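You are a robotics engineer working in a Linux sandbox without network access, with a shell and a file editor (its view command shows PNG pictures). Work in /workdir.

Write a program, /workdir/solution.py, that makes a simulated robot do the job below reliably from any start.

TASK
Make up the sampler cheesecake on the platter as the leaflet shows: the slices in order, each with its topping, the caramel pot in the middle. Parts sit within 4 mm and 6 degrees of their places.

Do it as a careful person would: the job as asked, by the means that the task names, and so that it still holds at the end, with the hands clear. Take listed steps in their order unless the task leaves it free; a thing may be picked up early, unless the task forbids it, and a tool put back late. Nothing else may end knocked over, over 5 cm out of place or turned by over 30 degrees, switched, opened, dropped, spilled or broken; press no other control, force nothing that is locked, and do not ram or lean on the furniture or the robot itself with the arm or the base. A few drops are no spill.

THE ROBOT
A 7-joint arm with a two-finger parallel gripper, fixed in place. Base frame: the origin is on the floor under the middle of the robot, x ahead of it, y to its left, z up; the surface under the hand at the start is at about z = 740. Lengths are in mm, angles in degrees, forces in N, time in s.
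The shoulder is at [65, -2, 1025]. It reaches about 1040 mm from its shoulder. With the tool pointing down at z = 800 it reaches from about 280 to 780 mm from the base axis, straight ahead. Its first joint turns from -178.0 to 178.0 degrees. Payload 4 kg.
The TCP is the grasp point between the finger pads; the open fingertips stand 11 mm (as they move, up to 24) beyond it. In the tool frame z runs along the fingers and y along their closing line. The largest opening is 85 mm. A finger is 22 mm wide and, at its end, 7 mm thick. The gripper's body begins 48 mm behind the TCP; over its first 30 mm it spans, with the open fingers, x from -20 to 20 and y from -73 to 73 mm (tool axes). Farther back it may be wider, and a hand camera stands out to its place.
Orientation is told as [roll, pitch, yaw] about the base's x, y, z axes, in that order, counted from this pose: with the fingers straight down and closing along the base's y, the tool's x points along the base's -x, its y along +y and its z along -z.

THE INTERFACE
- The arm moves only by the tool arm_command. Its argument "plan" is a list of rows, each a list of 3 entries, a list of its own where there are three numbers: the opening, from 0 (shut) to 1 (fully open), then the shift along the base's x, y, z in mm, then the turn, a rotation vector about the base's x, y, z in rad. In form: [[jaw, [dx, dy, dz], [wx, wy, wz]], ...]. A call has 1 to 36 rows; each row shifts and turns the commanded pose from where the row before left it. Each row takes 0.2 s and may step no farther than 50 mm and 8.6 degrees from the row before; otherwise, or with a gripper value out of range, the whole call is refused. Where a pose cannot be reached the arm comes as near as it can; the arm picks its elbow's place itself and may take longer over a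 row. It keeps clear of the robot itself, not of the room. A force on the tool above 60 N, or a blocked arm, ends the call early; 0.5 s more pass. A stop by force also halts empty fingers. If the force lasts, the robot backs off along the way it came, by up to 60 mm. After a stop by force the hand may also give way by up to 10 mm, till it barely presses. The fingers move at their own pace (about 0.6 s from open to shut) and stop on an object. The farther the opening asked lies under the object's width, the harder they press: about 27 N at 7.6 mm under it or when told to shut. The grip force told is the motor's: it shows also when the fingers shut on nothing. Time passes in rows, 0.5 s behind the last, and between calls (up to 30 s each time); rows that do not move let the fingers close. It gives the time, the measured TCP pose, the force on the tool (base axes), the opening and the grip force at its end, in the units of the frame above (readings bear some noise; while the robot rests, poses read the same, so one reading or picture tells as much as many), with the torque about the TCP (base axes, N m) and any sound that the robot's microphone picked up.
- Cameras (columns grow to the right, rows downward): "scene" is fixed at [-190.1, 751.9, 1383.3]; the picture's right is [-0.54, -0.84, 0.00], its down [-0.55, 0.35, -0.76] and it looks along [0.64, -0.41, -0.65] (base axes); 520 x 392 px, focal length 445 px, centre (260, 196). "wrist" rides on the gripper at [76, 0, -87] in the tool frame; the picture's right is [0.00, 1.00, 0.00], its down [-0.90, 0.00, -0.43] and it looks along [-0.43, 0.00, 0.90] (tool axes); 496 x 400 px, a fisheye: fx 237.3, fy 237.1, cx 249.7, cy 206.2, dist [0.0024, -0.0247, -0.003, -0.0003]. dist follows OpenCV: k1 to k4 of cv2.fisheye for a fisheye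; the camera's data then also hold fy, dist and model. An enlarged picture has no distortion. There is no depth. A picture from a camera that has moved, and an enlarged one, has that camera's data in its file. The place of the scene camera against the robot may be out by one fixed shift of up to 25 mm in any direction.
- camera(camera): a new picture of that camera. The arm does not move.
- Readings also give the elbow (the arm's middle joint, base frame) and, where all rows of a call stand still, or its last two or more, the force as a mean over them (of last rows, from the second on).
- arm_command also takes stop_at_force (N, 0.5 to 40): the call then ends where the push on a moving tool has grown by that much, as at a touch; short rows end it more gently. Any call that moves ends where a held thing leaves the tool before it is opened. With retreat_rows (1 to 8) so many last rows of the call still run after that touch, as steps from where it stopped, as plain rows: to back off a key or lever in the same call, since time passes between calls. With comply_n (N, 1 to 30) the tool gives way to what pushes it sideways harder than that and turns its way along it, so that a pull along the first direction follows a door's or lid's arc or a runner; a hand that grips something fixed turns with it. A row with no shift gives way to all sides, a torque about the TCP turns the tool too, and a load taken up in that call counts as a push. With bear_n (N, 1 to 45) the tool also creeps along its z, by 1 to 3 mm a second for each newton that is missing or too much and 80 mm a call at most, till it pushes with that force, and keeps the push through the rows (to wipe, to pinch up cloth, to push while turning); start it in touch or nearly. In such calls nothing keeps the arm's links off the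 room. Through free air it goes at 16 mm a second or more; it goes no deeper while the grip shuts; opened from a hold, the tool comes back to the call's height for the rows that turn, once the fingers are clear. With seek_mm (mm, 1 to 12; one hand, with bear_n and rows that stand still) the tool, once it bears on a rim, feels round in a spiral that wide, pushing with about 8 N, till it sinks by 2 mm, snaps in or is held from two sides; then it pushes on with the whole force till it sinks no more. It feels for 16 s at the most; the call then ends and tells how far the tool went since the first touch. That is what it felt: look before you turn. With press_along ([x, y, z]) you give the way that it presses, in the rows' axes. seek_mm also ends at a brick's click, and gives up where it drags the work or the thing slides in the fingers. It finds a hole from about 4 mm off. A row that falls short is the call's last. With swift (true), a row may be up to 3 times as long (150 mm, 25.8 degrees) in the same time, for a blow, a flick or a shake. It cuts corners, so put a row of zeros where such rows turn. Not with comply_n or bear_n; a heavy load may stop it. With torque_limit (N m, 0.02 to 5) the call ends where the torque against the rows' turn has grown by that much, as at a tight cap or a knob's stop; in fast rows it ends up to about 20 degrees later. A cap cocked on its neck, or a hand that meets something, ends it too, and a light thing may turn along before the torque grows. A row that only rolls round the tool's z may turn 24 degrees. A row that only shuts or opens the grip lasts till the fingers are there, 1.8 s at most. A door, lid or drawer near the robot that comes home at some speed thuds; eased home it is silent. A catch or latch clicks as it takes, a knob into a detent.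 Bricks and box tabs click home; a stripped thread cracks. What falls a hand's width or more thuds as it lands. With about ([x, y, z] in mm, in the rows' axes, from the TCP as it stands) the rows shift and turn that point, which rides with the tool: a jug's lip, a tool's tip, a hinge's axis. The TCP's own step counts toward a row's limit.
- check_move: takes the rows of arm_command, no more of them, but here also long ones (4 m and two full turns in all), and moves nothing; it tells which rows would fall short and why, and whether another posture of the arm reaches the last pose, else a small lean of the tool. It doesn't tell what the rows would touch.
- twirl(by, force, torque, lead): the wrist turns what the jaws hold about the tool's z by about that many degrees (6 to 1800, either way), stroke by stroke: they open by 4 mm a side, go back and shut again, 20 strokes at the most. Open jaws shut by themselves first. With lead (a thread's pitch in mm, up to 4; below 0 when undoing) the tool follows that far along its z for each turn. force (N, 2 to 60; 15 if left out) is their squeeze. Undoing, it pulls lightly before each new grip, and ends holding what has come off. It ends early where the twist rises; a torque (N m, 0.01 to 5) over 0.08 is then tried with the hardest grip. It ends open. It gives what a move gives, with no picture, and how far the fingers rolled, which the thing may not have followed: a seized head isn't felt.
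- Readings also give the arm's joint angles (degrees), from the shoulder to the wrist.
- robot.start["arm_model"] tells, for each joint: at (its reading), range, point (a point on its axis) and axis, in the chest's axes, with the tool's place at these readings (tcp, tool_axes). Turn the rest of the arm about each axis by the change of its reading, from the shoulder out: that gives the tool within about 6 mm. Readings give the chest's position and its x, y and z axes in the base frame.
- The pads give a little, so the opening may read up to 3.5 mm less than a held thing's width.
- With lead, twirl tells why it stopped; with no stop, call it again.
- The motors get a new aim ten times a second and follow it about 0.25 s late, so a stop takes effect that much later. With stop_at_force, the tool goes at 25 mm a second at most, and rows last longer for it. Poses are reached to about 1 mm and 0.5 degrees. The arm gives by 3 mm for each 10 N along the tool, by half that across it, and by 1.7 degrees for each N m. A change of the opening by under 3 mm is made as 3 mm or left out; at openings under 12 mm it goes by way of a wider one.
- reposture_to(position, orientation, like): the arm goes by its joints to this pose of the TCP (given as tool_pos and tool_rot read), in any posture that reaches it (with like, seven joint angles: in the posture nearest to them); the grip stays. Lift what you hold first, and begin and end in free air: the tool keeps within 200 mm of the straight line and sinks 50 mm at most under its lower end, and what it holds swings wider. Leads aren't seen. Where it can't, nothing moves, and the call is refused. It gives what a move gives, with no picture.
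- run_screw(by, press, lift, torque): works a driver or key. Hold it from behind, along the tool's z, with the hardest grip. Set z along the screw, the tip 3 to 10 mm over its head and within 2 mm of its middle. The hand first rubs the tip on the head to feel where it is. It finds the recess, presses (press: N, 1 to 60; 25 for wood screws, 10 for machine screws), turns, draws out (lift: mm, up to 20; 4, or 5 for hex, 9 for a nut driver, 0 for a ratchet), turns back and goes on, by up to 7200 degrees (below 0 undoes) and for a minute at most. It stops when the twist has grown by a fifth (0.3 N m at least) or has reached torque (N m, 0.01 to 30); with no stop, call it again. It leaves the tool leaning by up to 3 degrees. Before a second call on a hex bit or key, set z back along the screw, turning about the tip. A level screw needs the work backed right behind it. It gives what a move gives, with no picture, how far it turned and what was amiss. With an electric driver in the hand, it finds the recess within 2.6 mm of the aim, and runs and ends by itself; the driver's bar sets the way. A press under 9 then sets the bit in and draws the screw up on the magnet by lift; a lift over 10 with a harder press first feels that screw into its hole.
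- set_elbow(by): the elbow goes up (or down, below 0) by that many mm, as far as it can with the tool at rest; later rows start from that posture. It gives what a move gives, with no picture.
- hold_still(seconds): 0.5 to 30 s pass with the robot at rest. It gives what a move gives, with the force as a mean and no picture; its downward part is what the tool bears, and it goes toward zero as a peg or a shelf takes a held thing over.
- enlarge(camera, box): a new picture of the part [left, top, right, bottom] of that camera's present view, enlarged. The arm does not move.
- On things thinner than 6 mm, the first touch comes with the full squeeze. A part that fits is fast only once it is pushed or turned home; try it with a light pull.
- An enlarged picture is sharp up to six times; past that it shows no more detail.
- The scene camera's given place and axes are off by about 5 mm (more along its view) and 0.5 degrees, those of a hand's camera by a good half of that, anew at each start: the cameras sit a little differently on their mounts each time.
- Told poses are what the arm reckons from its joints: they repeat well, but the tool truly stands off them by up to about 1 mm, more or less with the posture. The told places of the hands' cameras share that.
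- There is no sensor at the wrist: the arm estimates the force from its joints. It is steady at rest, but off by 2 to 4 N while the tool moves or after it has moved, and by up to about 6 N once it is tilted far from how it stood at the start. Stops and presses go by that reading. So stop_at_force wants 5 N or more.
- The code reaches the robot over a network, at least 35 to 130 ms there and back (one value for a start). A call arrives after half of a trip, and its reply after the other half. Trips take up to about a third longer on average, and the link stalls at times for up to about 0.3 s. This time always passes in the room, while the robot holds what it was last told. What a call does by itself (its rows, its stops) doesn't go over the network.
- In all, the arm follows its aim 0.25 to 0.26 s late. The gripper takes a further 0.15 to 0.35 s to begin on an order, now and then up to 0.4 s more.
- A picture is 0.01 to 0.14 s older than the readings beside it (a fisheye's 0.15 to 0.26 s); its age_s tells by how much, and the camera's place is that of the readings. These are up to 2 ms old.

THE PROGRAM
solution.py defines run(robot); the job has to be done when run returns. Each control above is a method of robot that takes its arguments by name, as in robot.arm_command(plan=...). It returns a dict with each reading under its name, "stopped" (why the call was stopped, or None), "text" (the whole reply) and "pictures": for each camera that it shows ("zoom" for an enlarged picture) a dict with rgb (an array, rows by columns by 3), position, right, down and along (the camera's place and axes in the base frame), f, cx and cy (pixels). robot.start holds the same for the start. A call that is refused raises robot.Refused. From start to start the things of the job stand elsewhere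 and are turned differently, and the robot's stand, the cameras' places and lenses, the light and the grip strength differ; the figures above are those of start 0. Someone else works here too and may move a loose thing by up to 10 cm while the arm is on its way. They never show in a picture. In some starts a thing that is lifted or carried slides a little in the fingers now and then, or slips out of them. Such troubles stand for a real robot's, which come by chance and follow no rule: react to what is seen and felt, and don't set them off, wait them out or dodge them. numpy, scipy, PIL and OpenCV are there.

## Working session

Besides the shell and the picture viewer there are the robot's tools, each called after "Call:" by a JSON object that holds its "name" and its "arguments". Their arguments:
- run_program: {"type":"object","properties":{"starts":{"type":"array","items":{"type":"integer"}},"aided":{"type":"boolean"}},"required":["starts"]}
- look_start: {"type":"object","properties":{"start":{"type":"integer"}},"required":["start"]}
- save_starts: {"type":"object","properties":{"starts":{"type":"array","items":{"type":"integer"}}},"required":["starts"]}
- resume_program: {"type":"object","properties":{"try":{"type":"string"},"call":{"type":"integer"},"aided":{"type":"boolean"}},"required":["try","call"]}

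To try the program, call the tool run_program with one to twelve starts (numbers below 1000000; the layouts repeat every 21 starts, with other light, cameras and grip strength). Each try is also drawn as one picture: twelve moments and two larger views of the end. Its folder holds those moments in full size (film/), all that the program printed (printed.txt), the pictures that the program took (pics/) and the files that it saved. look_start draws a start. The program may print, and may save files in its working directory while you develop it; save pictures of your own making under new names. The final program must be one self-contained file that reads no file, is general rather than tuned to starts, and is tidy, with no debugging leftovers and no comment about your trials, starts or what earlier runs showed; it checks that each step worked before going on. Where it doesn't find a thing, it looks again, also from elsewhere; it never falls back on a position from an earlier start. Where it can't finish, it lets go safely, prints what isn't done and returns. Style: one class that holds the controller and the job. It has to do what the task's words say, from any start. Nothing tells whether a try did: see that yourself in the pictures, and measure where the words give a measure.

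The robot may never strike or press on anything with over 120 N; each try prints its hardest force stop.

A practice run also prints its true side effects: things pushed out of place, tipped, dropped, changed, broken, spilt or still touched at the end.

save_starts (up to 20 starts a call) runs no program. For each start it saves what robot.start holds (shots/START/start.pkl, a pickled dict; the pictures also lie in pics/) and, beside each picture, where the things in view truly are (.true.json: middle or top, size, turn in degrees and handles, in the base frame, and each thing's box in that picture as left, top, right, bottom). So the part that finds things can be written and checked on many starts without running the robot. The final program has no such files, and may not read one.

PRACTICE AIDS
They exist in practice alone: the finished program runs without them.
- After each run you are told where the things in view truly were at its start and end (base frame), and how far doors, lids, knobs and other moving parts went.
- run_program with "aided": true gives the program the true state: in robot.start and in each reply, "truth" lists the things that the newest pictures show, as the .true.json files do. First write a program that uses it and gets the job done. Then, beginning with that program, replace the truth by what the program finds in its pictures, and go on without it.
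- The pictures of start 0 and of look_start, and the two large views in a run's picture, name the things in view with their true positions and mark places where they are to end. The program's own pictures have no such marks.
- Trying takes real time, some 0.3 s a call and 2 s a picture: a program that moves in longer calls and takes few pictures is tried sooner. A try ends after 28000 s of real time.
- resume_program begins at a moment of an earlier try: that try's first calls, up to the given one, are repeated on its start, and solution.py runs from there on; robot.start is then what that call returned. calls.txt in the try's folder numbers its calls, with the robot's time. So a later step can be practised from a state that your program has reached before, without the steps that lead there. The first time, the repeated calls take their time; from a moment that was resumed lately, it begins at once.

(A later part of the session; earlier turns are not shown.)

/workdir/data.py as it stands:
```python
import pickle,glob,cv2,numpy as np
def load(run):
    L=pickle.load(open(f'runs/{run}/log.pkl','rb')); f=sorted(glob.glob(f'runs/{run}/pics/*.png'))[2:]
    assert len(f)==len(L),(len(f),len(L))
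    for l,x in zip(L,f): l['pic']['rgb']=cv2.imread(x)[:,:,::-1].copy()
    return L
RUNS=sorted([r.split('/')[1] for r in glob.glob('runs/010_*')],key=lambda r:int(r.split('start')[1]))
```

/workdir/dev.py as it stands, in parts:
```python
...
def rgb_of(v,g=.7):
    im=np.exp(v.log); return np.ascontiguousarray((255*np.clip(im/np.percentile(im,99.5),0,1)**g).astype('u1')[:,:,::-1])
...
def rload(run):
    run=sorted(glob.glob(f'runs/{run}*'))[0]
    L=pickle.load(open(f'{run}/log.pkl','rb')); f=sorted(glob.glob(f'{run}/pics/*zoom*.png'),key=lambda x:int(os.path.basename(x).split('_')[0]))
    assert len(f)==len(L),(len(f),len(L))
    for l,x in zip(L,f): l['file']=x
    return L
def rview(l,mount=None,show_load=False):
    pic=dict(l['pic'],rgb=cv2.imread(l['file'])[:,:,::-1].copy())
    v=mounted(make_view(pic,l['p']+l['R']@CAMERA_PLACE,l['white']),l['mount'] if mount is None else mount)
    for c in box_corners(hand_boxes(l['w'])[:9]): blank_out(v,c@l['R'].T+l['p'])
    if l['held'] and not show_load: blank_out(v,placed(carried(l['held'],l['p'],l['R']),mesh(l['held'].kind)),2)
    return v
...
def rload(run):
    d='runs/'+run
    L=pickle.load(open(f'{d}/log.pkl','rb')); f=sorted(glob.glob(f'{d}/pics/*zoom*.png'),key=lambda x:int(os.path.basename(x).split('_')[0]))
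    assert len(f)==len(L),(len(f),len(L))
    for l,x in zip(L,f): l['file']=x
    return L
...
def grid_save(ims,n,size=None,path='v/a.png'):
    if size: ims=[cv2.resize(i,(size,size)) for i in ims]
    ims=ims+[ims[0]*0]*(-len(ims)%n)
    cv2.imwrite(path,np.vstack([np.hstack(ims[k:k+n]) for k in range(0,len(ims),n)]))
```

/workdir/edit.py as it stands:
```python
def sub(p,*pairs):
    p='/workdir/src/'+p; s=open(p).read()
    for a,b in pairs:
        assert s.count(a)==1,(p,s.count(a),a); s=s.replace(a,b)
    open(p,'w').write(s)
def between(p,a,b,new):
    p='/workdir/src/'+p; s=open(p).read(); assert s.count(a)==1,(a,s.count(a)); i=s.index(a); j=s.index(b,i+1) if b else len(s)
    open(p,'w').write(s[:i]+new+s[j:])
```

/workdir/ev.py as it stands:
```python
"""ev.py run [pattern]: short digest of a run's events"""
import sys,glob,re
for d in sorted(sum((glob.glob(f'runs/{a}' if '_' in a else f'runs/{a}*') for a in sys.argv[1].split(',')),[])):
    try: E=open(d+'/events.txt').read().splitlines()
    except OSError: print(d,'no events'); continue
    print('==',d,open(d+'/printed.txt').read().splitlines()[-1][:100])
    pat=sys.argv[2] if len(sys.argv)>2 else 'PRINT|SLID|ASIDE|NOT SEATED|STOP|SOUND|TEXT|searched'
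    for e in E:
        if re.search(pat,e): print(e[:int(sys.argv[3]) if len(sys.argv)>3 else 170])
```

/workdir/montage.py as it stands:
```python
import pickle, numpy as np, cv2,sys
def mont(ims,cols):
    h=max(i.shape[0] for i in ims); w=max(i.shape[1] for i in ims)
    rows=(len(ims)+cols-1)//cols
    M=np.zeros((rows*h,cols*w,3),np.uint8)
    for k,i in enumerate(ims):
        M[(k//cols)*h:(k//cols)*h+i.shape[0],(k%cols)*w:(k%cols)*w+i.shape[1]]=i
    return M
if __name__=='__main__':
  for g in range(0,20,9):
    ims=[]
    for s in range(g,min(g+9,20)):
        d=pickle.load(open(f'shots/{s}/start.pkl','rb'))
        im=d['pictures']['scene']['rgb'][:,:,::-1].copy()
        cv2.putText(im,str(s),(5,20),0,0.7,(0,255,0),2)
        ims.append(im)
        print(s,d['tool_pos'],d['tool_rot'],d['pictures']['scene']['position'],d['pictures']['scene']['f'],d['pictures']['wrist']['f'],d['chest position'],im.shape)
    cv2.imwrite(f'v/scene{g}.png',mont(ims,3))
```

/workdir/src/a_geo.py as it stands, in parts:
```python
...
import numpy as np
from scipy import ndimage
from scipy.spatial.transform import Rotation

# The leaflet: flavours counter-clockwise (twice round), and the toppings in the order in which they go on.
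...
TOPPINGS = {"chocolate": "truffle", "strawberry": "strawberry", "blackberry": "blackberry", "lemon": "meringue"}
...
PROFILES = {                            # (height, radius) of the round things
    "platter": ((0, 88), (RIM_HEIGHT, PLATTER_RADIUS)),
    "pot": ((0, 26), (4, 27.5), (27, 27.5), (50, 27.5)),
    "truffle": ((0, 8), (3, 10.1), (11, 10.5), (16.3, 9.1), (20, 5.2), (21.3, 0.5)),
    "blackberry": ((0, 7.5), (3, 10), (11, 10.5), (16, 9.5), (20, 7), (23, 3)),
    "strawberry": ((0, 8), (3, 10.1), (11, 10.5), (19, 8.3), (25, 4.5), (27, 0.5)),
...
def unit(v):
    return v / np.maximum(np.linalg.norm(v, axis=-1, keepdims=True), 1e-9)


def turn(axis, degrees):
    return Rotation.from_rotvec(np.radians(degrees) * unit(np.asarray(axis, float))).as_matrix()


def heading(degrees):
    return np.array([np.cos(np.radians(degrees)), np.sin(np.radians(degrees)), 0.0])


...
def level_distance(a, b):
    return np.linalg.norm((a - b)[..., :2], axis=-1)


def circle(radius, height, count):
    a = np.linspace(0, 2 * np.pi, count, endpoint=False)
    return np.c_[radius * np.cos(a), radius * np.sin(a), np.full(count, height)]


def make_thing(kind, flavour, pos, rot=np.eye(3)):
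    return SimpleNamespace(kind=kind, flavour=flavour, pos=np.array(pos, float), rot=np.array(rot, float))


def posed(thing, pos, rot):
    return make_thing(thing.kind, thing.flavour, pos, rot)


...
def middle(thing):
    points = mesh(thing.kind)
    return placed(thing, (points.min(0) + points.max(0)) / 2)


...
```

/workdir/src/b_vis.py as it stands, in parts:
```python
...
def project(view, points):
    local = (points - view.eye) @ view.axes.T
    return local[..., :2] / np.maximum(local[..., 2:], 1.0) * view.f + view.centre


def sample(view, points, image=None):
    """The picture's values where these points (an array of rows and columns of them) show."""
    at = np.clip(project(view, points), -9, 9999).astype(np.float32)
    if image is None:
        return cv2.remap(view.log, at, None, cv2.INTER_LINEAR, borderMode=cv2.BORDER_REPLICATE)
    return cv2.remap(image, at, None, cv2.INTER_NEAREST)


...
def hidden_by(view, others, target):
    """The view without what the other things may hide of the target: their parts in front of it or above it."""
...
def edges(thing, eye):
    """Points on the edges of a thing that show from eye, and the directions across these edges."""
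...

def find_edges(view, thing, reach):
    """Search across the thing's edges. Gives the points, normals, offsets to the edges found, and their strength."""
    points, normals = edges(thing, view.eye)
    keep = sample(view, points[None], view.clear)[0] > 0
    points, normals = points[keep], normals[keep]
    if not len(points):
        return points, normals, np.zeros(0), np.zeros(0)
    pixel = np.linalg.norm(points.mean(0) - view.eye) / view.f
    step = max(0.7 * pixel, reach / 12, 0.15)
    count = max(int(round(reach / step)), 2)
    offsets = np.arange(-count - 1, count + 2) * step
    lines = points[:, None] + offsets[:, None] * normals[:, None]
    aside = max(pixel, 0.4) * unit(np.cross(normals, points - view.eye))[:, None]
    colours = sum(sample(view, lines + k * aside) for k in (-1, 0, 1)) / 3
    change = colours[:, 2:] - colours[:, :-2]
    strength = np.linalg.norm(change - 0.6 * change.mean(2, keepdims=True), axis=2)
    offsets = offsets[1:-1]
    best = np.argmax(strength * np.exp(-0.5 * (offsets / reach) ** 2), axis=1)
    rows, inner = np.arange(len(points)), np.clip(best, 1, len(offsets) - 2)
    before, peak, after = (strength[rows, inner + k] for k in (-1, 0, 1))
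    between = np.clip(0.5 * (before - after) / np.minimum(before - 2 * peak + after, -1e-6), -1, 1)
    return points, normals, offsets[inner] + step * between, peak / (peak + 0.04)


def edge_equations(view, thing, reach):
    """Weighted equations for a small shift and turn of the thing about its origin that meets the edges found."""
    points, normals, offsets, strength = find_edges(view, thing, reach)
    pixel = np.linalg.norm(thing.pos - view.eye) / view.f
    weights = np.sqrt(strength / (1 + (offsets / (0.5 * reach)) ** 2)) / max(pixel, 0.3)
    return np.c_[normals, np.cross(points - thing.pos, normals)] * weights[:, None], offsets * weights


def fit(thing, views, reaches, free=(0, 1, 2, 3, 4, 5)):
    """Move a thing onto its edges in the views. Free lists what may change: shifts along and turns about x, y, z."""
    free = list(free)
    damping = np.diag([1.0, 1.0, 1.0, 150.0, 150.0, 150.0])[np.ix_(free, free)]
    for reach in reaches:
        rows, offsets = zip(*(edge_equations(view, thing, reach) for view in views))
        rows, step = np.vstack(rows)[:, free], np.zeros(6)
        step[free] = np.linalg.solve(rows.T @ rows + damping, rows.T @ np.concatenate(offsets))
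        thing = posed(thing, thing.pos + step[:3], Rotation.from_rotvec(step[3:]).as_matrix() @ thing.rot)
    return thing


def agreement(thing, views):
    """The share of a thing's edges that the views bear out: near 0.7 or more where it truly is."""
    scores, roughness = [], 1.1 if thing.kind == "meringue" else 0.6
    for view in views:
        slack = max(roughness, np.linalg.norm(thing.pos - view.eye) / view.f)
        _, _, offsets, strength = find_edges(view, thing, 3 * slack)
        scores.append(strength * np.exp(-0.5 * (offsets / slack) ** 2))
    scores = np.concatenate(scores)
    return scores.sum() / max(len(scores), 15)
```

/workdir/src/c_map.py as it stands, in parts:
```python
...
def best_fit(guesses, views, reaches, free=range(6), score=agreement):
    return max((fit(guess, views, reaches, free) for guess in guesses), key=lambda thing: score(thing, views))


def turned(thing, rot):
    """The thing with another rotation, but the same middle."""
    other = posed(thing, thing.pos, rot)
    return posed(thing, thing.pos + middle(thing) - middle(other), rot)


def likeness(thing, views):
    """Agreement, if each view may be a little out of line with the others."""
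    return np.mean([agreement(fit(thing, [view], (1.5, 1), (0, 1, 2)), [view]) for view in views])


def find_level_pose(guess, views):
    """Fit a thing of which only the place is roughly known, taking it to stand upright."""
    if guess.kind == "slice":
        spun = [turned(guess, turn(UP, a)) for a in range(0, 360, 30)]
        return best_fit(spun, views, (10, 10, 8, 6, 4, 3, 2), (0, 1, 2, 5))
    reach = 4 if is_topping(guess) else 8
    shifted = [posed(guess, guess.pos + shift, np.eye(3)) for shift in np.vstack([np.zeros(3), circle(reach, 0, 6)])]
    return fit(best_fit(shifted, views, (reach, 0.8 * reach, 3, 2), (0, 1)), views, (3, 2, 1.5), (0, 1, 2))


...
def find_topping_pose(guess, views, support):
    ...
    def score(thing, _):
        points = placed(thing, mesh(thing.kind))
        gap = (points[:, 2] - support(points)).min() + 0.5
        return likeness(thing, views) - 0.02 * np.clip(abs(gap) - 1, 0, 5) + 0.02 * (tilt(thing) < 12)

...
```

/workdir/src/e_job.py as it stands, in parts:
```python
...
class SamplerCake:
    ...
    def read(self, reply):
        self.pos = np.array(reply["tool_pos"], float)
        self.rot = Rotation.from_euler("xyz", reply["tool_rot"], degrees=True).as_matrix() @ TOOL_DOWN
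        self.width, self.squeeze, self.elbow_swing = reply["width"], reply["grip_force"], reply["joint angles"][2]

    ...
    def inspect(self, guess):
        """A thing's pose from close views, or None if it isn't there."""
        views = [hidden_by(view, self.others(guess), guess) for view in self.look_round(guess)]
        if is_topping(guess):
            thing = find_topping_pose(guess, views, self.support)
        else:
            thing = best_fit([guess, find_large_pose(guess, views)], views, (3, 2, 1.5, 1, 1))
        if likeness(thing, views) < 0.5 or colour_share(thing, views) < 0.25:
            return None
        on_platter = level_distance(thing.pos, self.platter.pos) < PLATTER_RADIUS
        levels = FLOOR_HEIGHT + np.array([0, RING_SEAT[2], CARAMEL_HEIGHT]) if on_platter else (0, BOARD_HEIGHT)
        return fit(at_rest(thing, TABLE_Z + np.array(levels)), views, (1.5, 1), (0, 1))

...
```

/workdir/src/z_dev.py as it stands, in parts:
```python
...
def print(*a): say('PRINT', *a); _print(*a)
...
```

View /workdir/v/a.png

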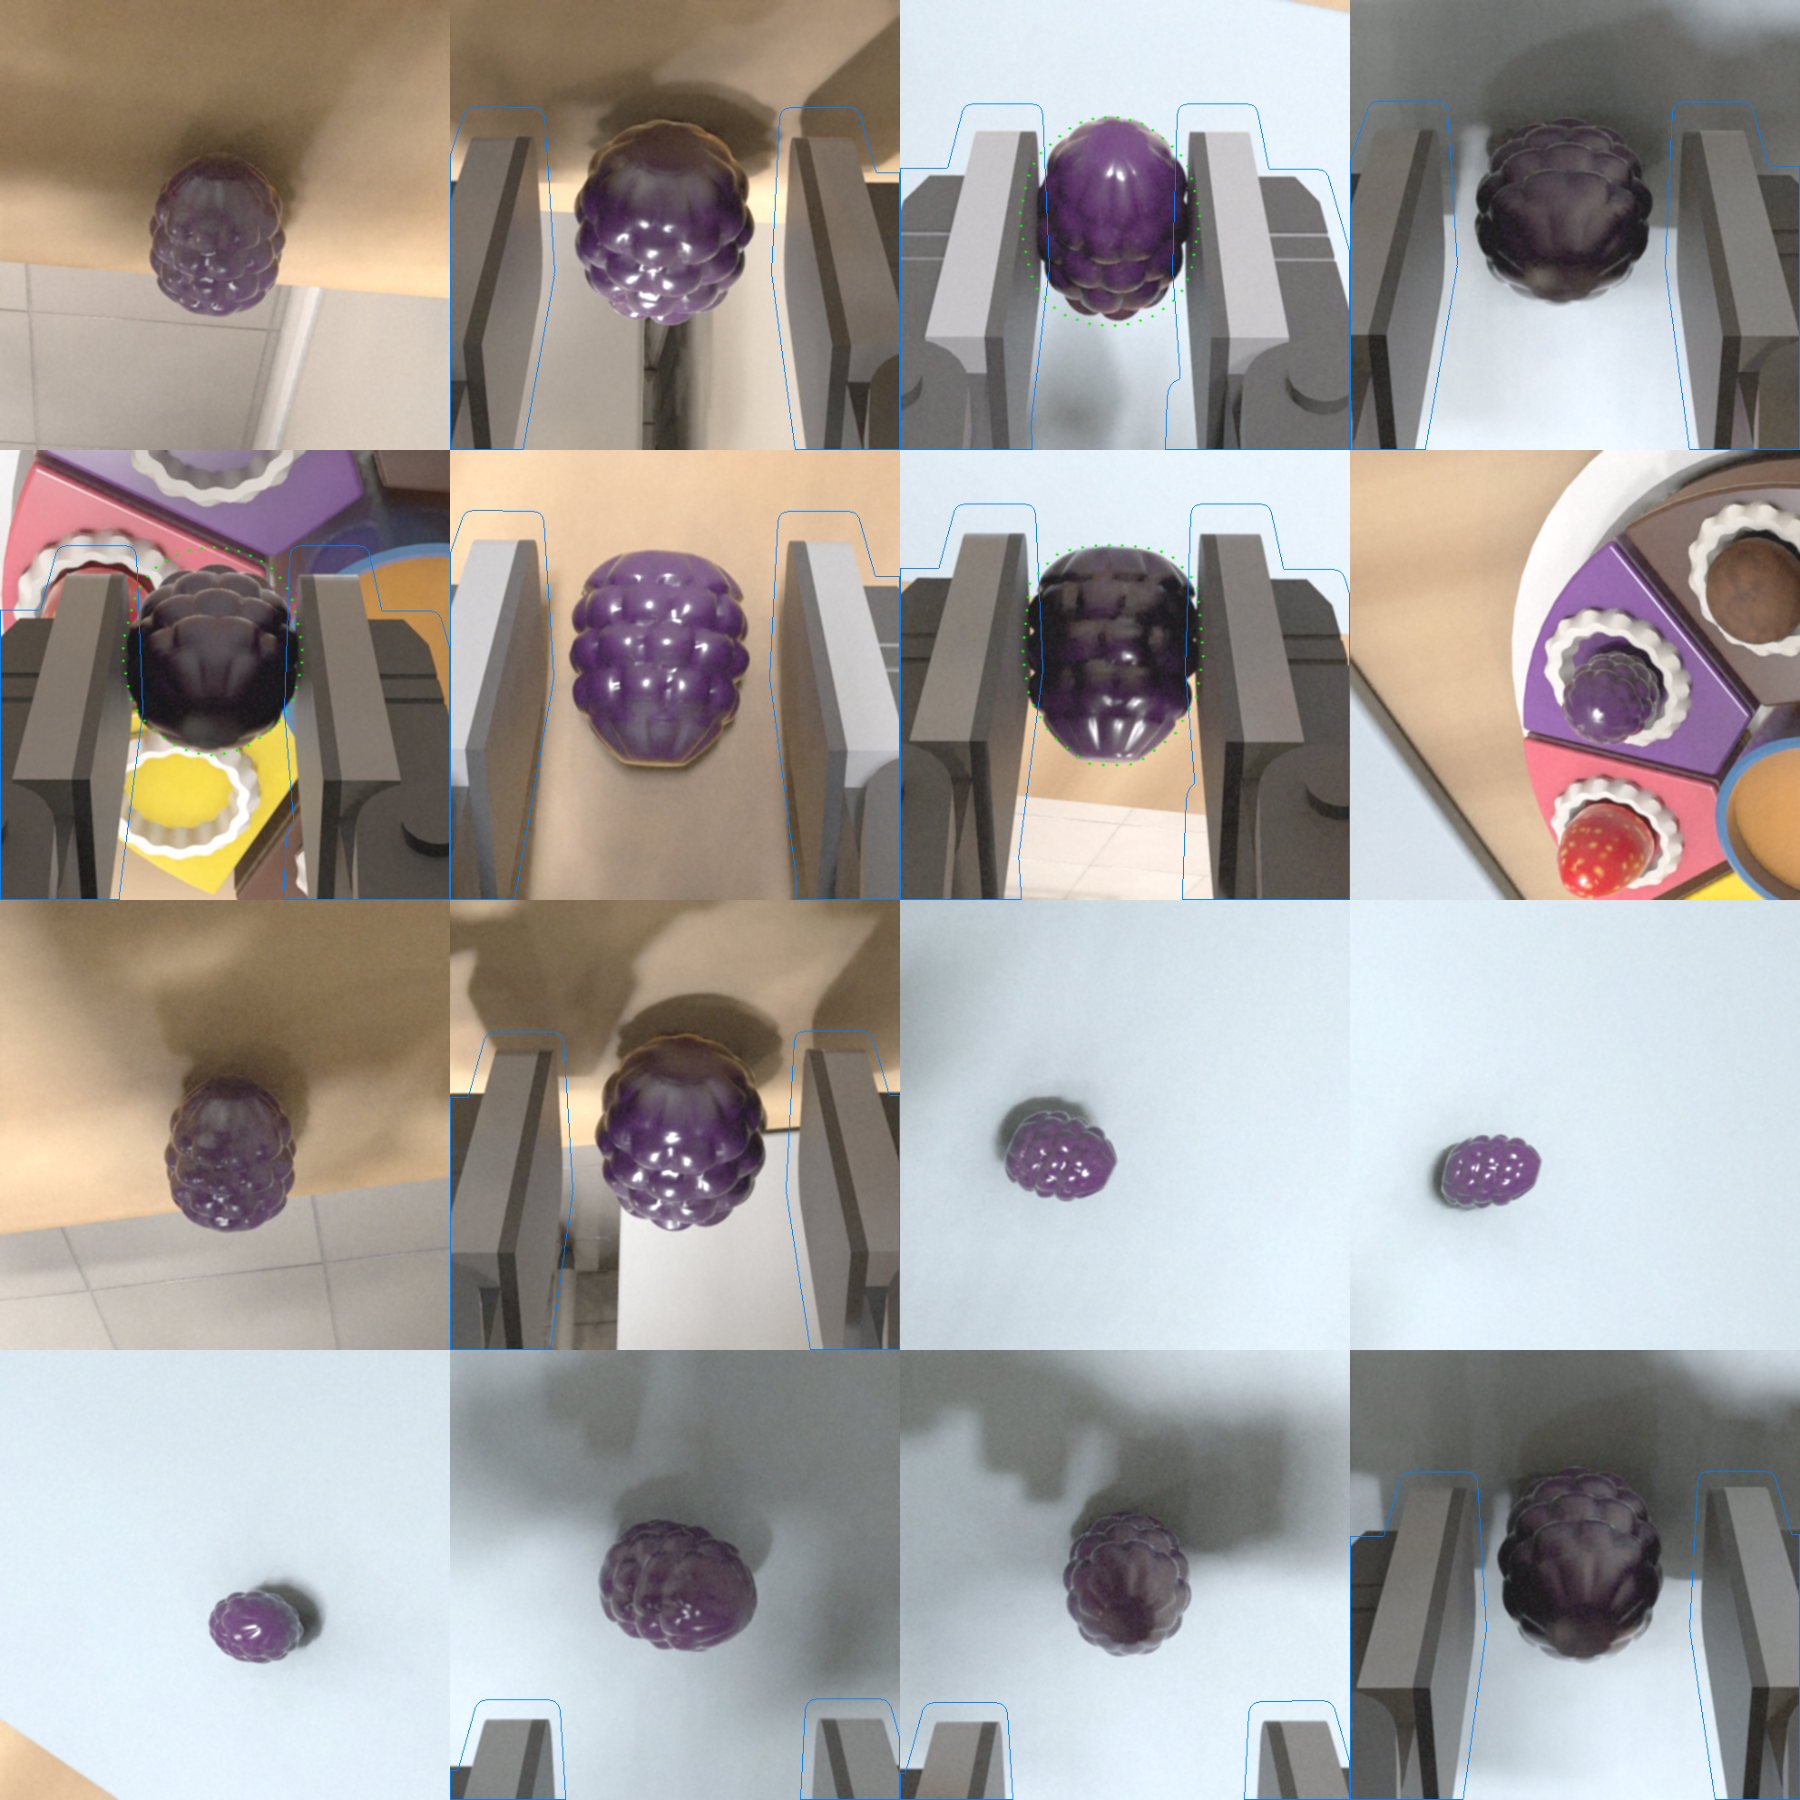

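```bash
cd /workdir && python3 - <<'E'
from edit import *
between('b_vis.py','def find_edges','def edge_equations','''def find_edges(view, thing, reach):
    """Search across the thing's edges. Gives the points, normals, offsets to the edges found, and their strength."""
    points, normals = edges(thing, view.eye)
    keep = sample(view, points[None], view.clear)[0] > 0
    points, normals = points[keep], normals[keep]
    if not len(points):
        return points, normals, np.zeros(0), np.zeros(0)
    pixel = np.linalg.norm(points.mean(0) - view.eye) / view.f
    step = max(0.7 * pixel, reach / 12, 0.15)
    count, span = max(int(round(reach / step)), 2), max(int(SPAN(thing) / step), 1)
    offsets = np.arange(-count - span, count + span + 1) * step
    lines = points[:, None] + offsets[:, None] * normals[:, None]
    aside = max(pixel, 0.4) * unit(np.cross(normals, points - view.eye))[:, None]
    colours = sum(sample(view, lines + k * aside) for k in (-1, 0, 1)) / 3
    change = ndimage.correlate1d(colours, np.sign(np.arange(-span, span + 1)) / span, axis=1)[:, span:-span]
    strength = np.linalg.norm(change - 0.6 * change.mean(2, keepdims=True), axis=2)
    offsets = offsets[span:-span]
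    best = np.argmax(strength * np.exp(-0.5 * (offsets / reach) ** 2), axis=1)
    rows, inner = np.arange(len(points)), np.clip(best, 1, len(offsets) - 2)
    before, peak, after = (strength[rows, inner + k] for k in (-1, 0, 1))
    between = np.clip(0.5 * (before - after) / np.minimum(before - 2 * peak + after, -1e-6), -1, 1)
    return points, normals, offsets[inner] + step * between, peak / (peak + 0.04)


SPAN = lambda thing: 0


''')
E
cat > t36.py <<'E'
import dev
from dev import *
import collections
runs=sys.argv[1:]
S=collections.defaultdict(list)
variants=[0,0.5,0.8,1.2]
for run in runs:
    L=rload(run); last=None
    for k,l in enumerate(L):
        if k and len(L[k-1]['loose'])>len(l['loose']) and l['tag'].endswith('take'):
            gone=[a for a in L[k-1]['loose'] if not any(np.allclose(a.pos,b.pos) for b in l['loose'])]
            last=gone[0] if len(gone)==1 else None; n=0
        elif not l['tag'].endswith('take'): last=None
        if last is None: continue
        n+=1
        if n>2 or (run,last.kind)==('023_start22','blackberry'): continue
        v=hidden_by(rview(l),l['loose']+l['seated'],last); row=[]
        for s in variants:
            dev.SPAN=lambda t:s
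            f=fit(last,[v],(3,2,1.5,1,.7),(0,1,5) if last.kind=='slice' else (0,1))
            bad=[]
            for d in circle(9,0,3):
                g=posed(last,f.pos+d,last.rot); g=fit(g,[v],(3,2,1.5,1,.7),(0,1))
                if level_distance(g.pos,f.pos)>4: bad.append(agreement(g,[v]))
            row.append((agreement(f,[v]),max(bad,default=0),*(f.pos-last.pos)[:2]))
        if level_distance(f.pos,last.pos)<3: S[last.kind,n].append(row)
for key in sorted(S):
    a=np.array(S[key]); print(key,len(a))
    for i,s in enumerate(variants): print('   ',s,'true pct',np.percentile(a[:,i,0],[0,10,50]),'false',np.percentile(a[:,i,1],[50,90,100]),'shift vs 0: %.2f'%np.linalg.norm(a[:,i,2:]-a[:,0,2:],axis=1).mean())
E
time python3 t36.py 023_start{7,10,11,12,22,24,34} 022_start0 022_start16 | cut -c1-150
```

```text
('blackberry', 1) 14
    0 true pct [0.62 0.65 0.71] false [0.41 0.47 0.48] shift vs 0: 0.00
    0.5 true pct [0.62 0.67 0.72] false [0.39 0.5  0.54] shift vs 0: 0.12
    0.8 true pct [0.61 0.64 0.72] false [0.4  0.54 0.55] shift vs 0: 0.20
    1.2 true pct [0.6  0.64 0.71] false [0.4  0.53 0.54] shift vs 0: 0.29
('blackberry', 2) 12
    0 true pct [0.57 0.58 0.68] false [0.41 0.48 0.5 ] shift vs 0: 0.00
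    0.5 true pct [0.56 0.59 0.64] false [0.42 0.47 0.52] shift vs 0: 0.14
    0.8 true pct [0.56 0.59 0.63] false [0.43 0.49 0.52] shift vs 0: 0.29
    1.2 true pct [0.56 0.59 0.62] false [0.43 0.48 0.53] shift vs 0: 0.45
('meringue', 1) 12
    0 true pct [0.64 0.69 0.75] false [0.36 0.41 0.44] shift vs 0: 0.00
    0.5 true pct [0.65 0.69 0.75] false [0.36 0.41 0.49] shift vs 0: 0.03
    0.8 true pct [0.6  0.65 0.75] false [0.37 0.41 0.61] shift vs 0: 0.06
    1.2 true pct [0.56 0.64 0.7 ] false [0.36 0.45 0.62] shift vs 0: 0.13
('meringue', 2) 12
    0 true pct [0.63 0.71 0.84] false [0.4  0.47 0.47] shift vs 0: 0.00
    0.5 true pct [0.63 0.71 0.84] false [0.4  0.47 0.49] shift vs 0: 0.02
    0.8 true pct [0.55 0.7  0.83] false [0.38 0.49 0.53] shift vs 0: 0.06
    1.2 true pct [0.49 0.69 0.8 ] false [0.41 0.51 0.54] shift vs 0: 0.10
('pot', 1) 9
    0 true pct [0.66 0.67 0.7 ] false [0.31 0.34 0.36] shift vs 0: 0.00
    0.5 true pct [0.7  0.71 0.73] false [0.33 0.36 0.39] shift vs 0: 0.02
    0.8 true pct [0.7  0.71 0.75] false [0.33 0.35 0.38] shift vs 0: 0.04
    1.2 true pct [0.67 0.69 0.74] false [0.34 0.36 0.37] shift vs 0: 0.05
('pot', 2) 9
    0 true pct [0.65 0.68 0.7 ] false [0.3  0.35 0.38] shift vs 0: 0.00
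    0.5 true pct [0.69 0.7  0.73] false [0.32 0.36 0.39] shift vs 0: 0.01
    0.8 true pct [0.7  0.7  0.73] false [0.31 0.37 0.37] shift vs 0: 0.02
    1.2 true pct [0.68 0.68 0.71] false [0.31 0.37 0.38] shift vs 0: 0.03
('slice', 1) 63
    0 true pct [0.13 0.66 0.74] false [0.34 0.38 0.42] shift vs 0: 0.00
    0.5 true pct [0.17 0.68 0.76] false [0.36 0.39 0.43] shift vs 0: 0.02
    0.8 true pct [0.18 0.69 0.77] false [0.36 0.39 0.43] shift vs 0: 0.04
    1.2 true pct [0.18 0.67 0.77] false [0.35 0.4  0.42] shift vs 0: 0.07
('slice', 2) 57
    0 true pct [0.63 0.65 0.72] false [0.37 0.44 0.46] shift vs 0: 0.00
    0.5 true pct [0.65 0.66 0.72] false [0.4  0.45 0.48] shift vs 0: 0.05
    0.8 true pct [0.63 0.67 0.72] false [0.4  0.45 0.48] shift vs 0: 0.08
    1.2 true pct [0.63 0.66 0.72] false [0.39 0.44 0.48] shift vs 0: 0.10
('strawberry', 1) 18
    0 true pct [0.69 0.72 0.75] false [0.35 0.42 0.43] shift vs 0: 0.00
    0.5 true pct [0.74 0.75 0.8 ] false [0.39 0.42 0.43] shift vs 0: 0.06
    0.8 true pct [0.73 0.74 0.79] false [0.4  0.45 0.48] shift vs 0: 0.09
    1.2 true pct [0.68 0.71 0.75] false [0.41 0.46 0.48] shift vs 0: 0.16
('strawberry', 2) 16
    0 true pct [0.68 0.7  0.76] false [0.37 0.43 0.48] shift vs 0: 0.00
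    0.5 true pct [0.68 0.7  0.78] false [0.39 0.44 0.45] shift vs 0: 0.08
    0.8 true pct [0.68 0.69 0.77] false [0.39 0.45 0.45] shift vs 0: 0.12
    1.2 true pct [0.5  0.58 0.74] false [0.39 0.44 0.46] shift vs 0: 0.18
('truffle', 1) 18
    0 true pct [0.76 0.8  0.9 ] false [0.34 0.49 0.54] shift vs 0: 0.00
    0.5 true pct [0.75 0.81 0.92] false [0.36 0.53 0.6 ] shift vs 0: 0.02
    0.8 true pct [0.75 0.81 0.93] false [0.34 0.51 0.6 ] shift vs 0: 0.05
    1.2 true pct [0.73 0.79 0.93] false [0.35 0.54 0.58] shift vs 0: 0.08
('truffle', 2) 18
    0 true pct [0.75 0.83 0.91] false [0.33 0.42 0.46] shift vs 0: 0.00
    0.5 true pct [0.76 0.78 0.93] false [0.34 0.42 0.47] shift vs 0: 0.04
    0.8 true pct [0.74 0.76 0.93] false [0.35 0.39 0.4 ] shift vs 0: 0.07
    1.2 true pct [0.68 0.74 0.92] false [0.32 0.41 0.45] shift vs 0: 0.09
real	0m34.078s
user	0m33.593s
sys	0m0.195s
```

```bash
cd /workdir && cat > t37.py <<'E'
import dev
from dev import *
def show(v,t,reach=1.8):
    im=rgb_of(v,.5); p,n,o,s=find_edges(v,t,reach)
    for a,b,c in zip(project(v,p),project(v,p+n*o[:,None]),s):
        cv2.circle(im,tuple(a.astype(int)),1,(0,255,0),-1); cv2.circle(im,tuple(b.astype(int)),2,(0,int(255*(1-c)),255),-1)
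    c=project(v,middle(t)).astype(int); r=int(16*v.f/np.linalg.norm(middle(t)-v.eye))
    im=cv2.copyMakeBorder(im,r,r,r,r,0); return im[c[1]:c[1]+2*r,c[0]:c[0]+2*r]
if __name__=='__main__':
  ims=[]
  L=rload('023_start24')
  for k,pos in [(245,(594.5,130.4,750)),(246,(594.5,130.4,750)),(238,(682,-391,750)),(239,(682,-391,750))]:
    v=rview(L[k-1]); t=make_thing('blackberry','blackberry',pos)
    for s in (0,1):
        dev.SPAN=lambda t:s
        f=fit(t,[v],(3,2,1.5,1,.7),(0,1)); ims.append(show(v,f)); print(f.pos,agreement(f,[v]))
  grid_save(ims,4,450)
E
python3 t37.py
```

```text
[595.09 129.95 750.  ] 0.5442113773368841
[595.38 130.23 750.  ] 0.5098105959577443
[595.45 130.28 750.  ] 0.4169523310420569
[595.96 130.66 750.  ] 0.40171284330571816
[ 683.04 -391.12  750.  ] 0.6934226645234952
[ 683.18 -391.25  750.  ] 0.714073213551789
[ 682.97 -391.45  750.  ] 0.5629116218732106
[ 683.23 -391.7   750.  ] 0.504435758039941
```

View /workdir/v/a.png

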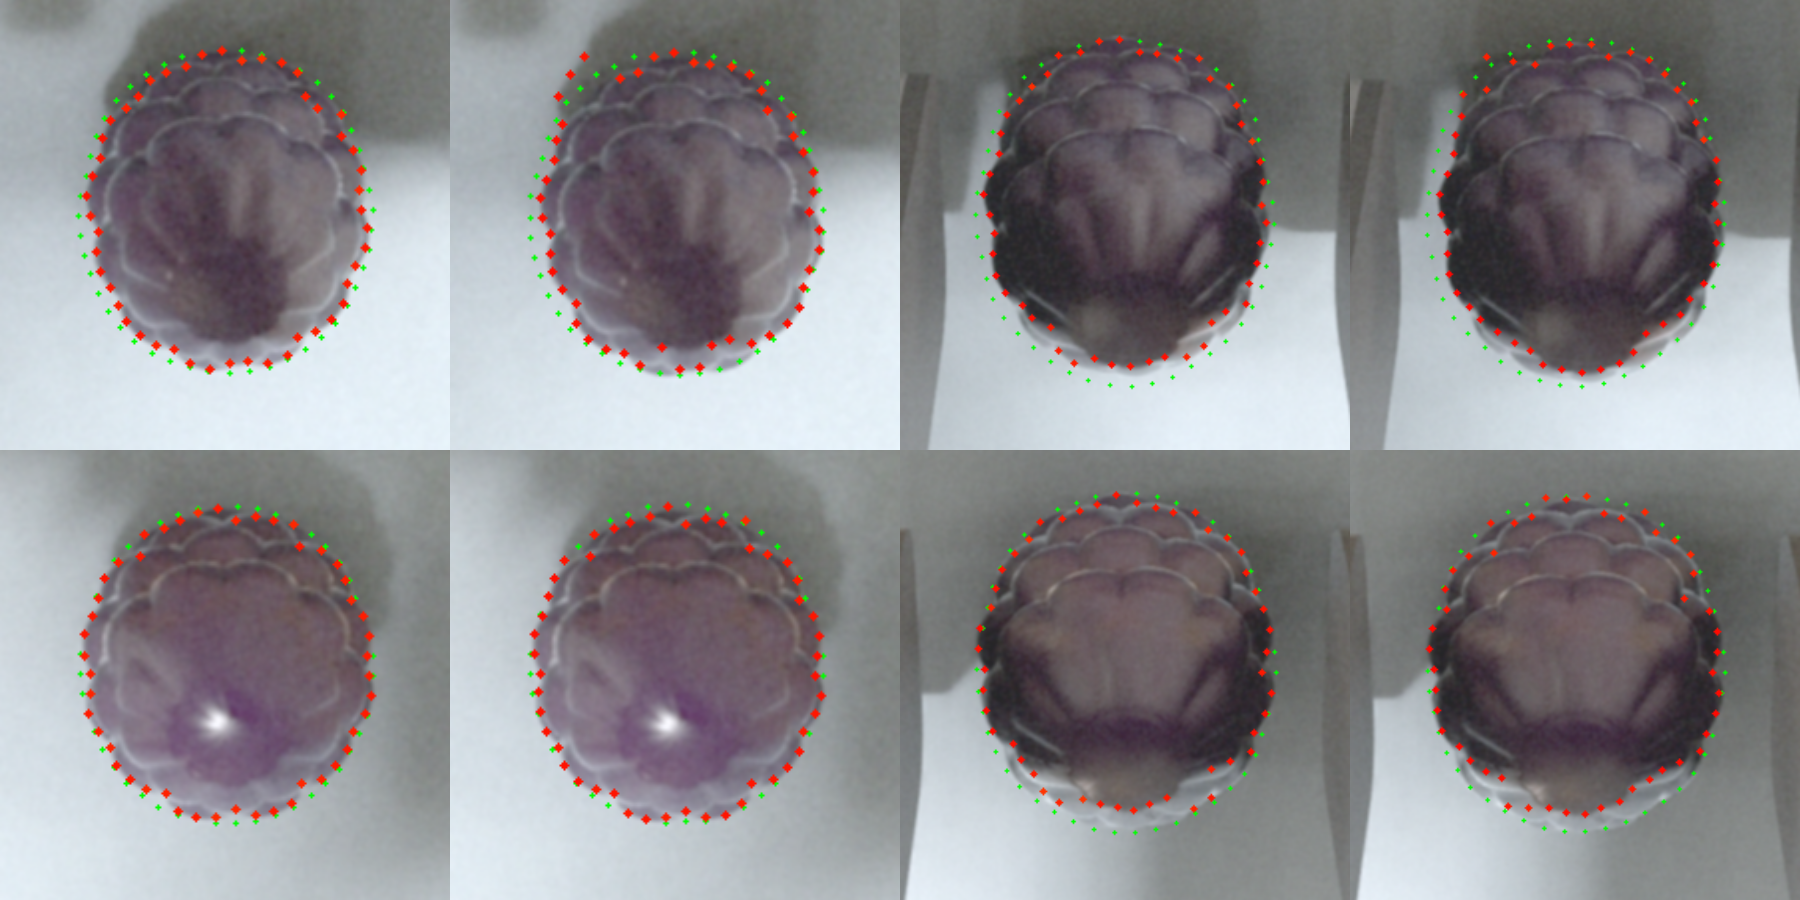

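```bash
cd /workdir && cat > t38.py <<'E'
"""cache topping inspect triples"""
from dev import *
import re
out=[]
for d in sorted(glob.glob('runs/02[0-3]_*')+glob.glob('runs/01[6-9]_*')):
    run=d[5:]
    try: L=rload(run); E=open(d+'/events.txt').read().splitlines()
    except Exception as e: continue
    for e in E:
        m=re.match(r'\[\d+ p(\d+) t\d+\] inspect (truffle|blackberry|strawberry|meringue) \[([^\]]*)\]',e)
        if not m: continue
        k=int(m[1]); kind=m[2]; pos=np.array(m[3].split(),float); ls=L[k-3:k]
        if not all(l.get('truth') for l in ls) or 'loose' not in ls[0]: continue
        g=make_thing(kind,[f for f,t in TOPPINGS.items() if t==kind][0],pos)
        T=[t for l in ls for t in l['truth'] if t['name']==kind and level_distance(np.array(t['centre']),pos)<18]
        out.append(dict(run=run,k=k,guess=g,truth=T[0] if T else None,ls=[{a:b for a,b in l.items() if a!='truth'} for l in ls],event=e))
pickle.dump(out,open('tops.pkl','wb'))
import collections
print(collections.Counter((o['guess'].kind,o['truth'] and o['truth']['tilt']) for o in out))
E
python3 t38.py
```

```text
Counter({('meringue', 0): 35, ('blackberry', 0): 35, ('strawberry', 0): 34, ('truffle', 0): 34, ('strawberry', 105): 29, ('blackberry', None): 25, ('blackberry', 101): 11, ('meringue', 90): 11, ('meringue', 116): 6, ('truffle', 104): 2, ('truffle', 162): 2, ('truffle', 103): 2, ('blackberry', 54): 2, ('meringue', None): 1, ('truffle', 87): 1})
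```

```bash
cd /workdir && python3 - <<'E'
from edit import *
import shutil
shutil.copy('src_bak2/b_vis.py','src/b_vis.py')
between('b_vis.py','def fit(',None,'''def fit(thing, views, reaches, free=(0, 1, 2, 3, 4, 5)):
    """Move a thing onto its edges in the views. Free lists what may change: shifts along and turns about x, y, z.

    The arm's errors leave several views a little out of line, so the thing gets a small shift of its own in each.
    """
    free, own = list(free), np.zeros((len(views), 3))
    for reach in reaches:
        rows, offsets = zip(*(edge_equations(view, posed(thing, thing.pos + shift, thing.rot), reach)
                              for view, shift in zip(views, own)))
        rows = np.c_[np.vstack(rows)[:, free], block_diag(*(row[:, :3] for row in rows))]
        stiffness = 4 * reach ** 2 if len(views) > 1 else 1e9
        damping = np.diag(np.r_[np.array([1, 1, 1, 150, 150, 150])[free], np.full(own.size, stiffness)])
        pull = np.r_[np.zeros(len(free)), stiffness * own.ravel()]
        change, step = np.linalg.solve(rows.T @ rows + damping, rows.T @ np.concatenate(offsets) - pull), np.zeros(6)
        step[free], own = change[:len(free)], own + change[len(free):].reshape(-1, 3)
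        thing = posed(thing, thing.pos + step[:3], Rotation.from_rotvec(step[3:]).as_matrix() @ thing.rot)
    return thing


def agreement(thing, views):
    """The share of a thing's edges that the views bear out: near 0.7 or more where it truly is."""
    scores, roughness = [], ROUGHNESS.get(thing.kind, 0.6)
    for view in views:
        seen = fit(thing, [view], (2, 1.5, 1), (0, 1, 2)) if len(views) > 1 else thing
        slack = max(roughness, np.linalg.norm(thing.pos - view.eye) / view.f)
        _, _, offsets, strength = find_edges(view, seen, 3 * slack)
        scores.append(strength * np.exp(-0.5 * (offsets / slack) ** 2))
    scores = np.concatenate(scores)
    return scores.sum() / max(len(scores), 15)
''')
sub('a_geo.py',('from scipy import ndimage\n','from scipy import ndimage\nfrom scipy.linalg import block_diag\n'),
('''}

UP =''','''}
ROUGHNESS = {"meringue": 1.1, "blackberry": 0.8}  # how far their outlines stray from these profiles

UP ='''))
between('c_map.py','def likeness','def find_level_pose','')
sub('c_map.py',('return likeness(thing, views) -','return agreement(thing, views) -'))
sub('e_job.py',('likeness(thing, views)','agreement(thing, views)'))
E
cat > t39.py <<'E'
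from dev import *
import collections
D=pickle.load(open('tops.pkl','rb'))
def views_of(o):
    g=o['guess']; l=o['ls'][0]
    oth=[t for t in l['loose']+l['seated'] if np.linalg.norm(middle(t)-middle(g))>12]
    return [hidden_by(rview(l),oth,g) for l in o['ls']]
def true_pose(o,V):
    t=o['truth']; g=o['guess']; c=np.array(t['centre'])
    P=[turned(posed(g,c-[0,0,11.5],np.eye(3)),turn(heading(a),t['tilt'])) for a in (range(0,360,30) if t['tilt'] else [0])]
    return best_fit(P,V,(3,2,1.5,1),(0,1,2,5))
if __name__=='__main__':
  A=collections.defaultdict(list)
  for o in D:
    if not o['truth'] or o['run'] in('023_start37',) or (o['run'] in ('023_start22','023_start24') and o['k']>100): continue
    if len(A[o['guess'].kind,o['truth']['tilt']>0])>12*3*48: continue
    V=views_of(o); t=true_pose(o,V)
    for v in V:
        s=fit(t,[v],(2,1.5,1),(0,1))
        p,n,off,st=find_edges(v,s,1.8); z=((p-s.pos)@s.rot)[:,2]; sign=np.sign(np.sum(n*(p-middle(s)),1))
        A[t.kind,o['truth']['tilt']>0]+=list(zip(z,off*sign,st))
  for k in sorted(A):
    a=np.array(A[k]); H=np.array(PROFILES[k[0]])[:,0]; b=np.abs(a[:,:1]-H).argmin(1)
    print(k,len(a),' '.join(f'z{h:g}:{np.median(a[b==i,1]):.2f}±{a[b==i,1].std():.2f}({(b==i).sum()})' for i,h in enumerate(H) if (b==i).sum()>5))
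E
time python3 t39.py
```

```text
('blackberry', False) 1872 z3:-0.11±0.52(799) z11:-0.19±0.27(368) z16:-0.05±0.35(481) z20:-0.12±0.48(224)
('blackberry', True) 1584 z0:-0.08±0.24(384) z3:-0.27±0.37(282) z11:-0.15±0.38(293) z16:-0.05±0.33(225) z20:-0.13±0.25(234) z23:-0.14±0.39(166)
('meringue', False) 1872 z0:0.05±0.44(257) z3:0.10±0.54(634) z11:0.14±0.59(418) z15:0.06±0.41(563)
('meringue', True) 1872 z0:-0.02±0.33(526) z3:0.08±0.47(318) z11:0.14±0.34(303) z15:-0.20±0.35(261) z19:0.14±0.42(269) z26:-0.00±0.26(195)
('strawberry', False) 1866 z3:0.14±0.41(760) z11:-0.16±0.25(454) z19:0.06±0.25(482) z25:0.40±0.30(170)
('strawberry', True) 1872 z0:0.04±0.58(457) z3:0.22±0.23(312) z11:0.07±0.24(390) z19:0.05±0.28(358) z25:0.07±0.34(316) z27:0.09±0.19(39)
('truffle', False) 1872 z3:0.22±0.65(805) z11:-0.04±0.10(399) z16.3:0.09±0.12(668)
('truffle', True) 864 z0:0.10±0.47(188) z3:-0.02±0.38(206) z11:0.08±0.49(188) z16.3:0.03±0.47(181) z20:0.08±0.41(83) z21.3:0.66±0.73(18)
real	0m16.297s
user	0m16.057s
sys	0m0.175s
```

```bash
cd /workdir && ls runs/023_start24 && cat runs/023_start24/printed.txt | tail -5; python3 ev.py 023_start24 . 170 | sed -n 251,262p; awk -F'[(,]' '$2>=675 && $2<=690' runs/023_start24/trace.txt | sed 's/\[[^]]*\], \[[^]]*\], \[[^]]*\]//' | cut -c1-120; tail -3 runs/023_start24/calls.txt | cut -c1-200
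```

```text
calls.txt
events.txt
film
film.png
log.pkl
pics
printed.txt
solution.py
state.pkl
trace.txt
Looking again, as the blackberry isn't where it was.
Looking again, as the blackberry isn't where it was.
Looking again, as the blackberry isn't where it was.
Not in place: blackberry, blackberry, meringue, meringue.
seated 13 pictures 264 real 1152s cpu 124s
[672 p237 t1156] searched cake 4
[672 p237 t1156] hold blackberry slant 6 pos [-1.1  0.  30.7] polar [733.7 170.3] lean 6
[674 p238 t1162]    confirm blackberry [0.  0.2] 0.0 a=0.65 d=[ 90.1 -64.1  -0.5] tilt 0/54 
[676 p239 t1166]    confirm blackberry [-0.1 -0.3] 0.0 a=0.57 d=[ 90.  -64.4  -0.5] tilt 0/54 
[679 p239 t1170]    grip 21.0 ['19.8:20.4/0.2', '19.2:20.4/1.7']
[680 p239 t1172]    goal seat polar [555.1 171.2] lean 6
[682 p240 t1176]    in hand SLID a=0.66 20.4 1.5 d=[ 21.  264.5 100.8] tilt 12/54 
[682 p240 t1176]    goal ASIDE [596.8 130.4 750.5] tilt 0 polar [554.  181.1] lean 6
[684 p241 t1179]    in hand  a=0.46 20.4 2.0 d=[  4.  457.3  60.4] tilt 0/54 
[695 p244 t1197] inspect blackberry [596.8 130.4 750.5] tilt 0 z 750.0 0.77 d=[  2.5 456.8  -0.5] tilt 0/54 
[695 p244 t1197] hold blackberry slant 0 pos [ 0.   0.  30.8] polar [551.  178.2] lean 0
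[697 p245 t1204]    confirm blackberry [-0.3  0.1] 0.0 a=0.55 d=[  2.2 456.9  -0.5] tilt 0/54 
(675, 1165.7, , [-1.3, 0.6, 0.0], 29.2, 0.0, 5)
(677, 1167.3, , [-1.2, 0.6, 0.1], 20.4, 0.2, 2)
(678, 1168.4, , [-1.2, 0.5, 0.0], 25.6, 0.0, 2)
(679, 1169.8, , [-1.3, 0.4, -0.1], 20.4, 1.7, 2)
(680, 1171.8, , [0.0, 1.6, -1.6], 20.4, 2.0, 7)
(681, 1175.7, , [-1.0, 0.3, -1.3], 20.4, 1.5, 16)
(683, 1179.1, , [-0.4, 0.0, -0.5], 20.4, 2.0, 11)
(685, 1182.5, , [0.4, -0.4, 0.9], 20.4, 2.1, 5)
(686, 1183.7, , [0.0, -0.5, 0.9], 20.4, 2.2, 3)
(687, 1185.5, , [-0.1, -1.2, 2.0], 19.1, 26.9, 3)
(688, 1186.9, , [-0.2, -0.9, 1.2], 28.8, 0.1, 2)
(689, 1188.5, , [0.1, 0.0, -1.8], 28.8, 0.0, 5)
(690, 1190.5, , [0.7, -0.5, -0.3], 28.8, 0.1, 7)
737 1273.5 s arm_command
738 1273.6 s enlarge
739 1276.4 s arm_command
```

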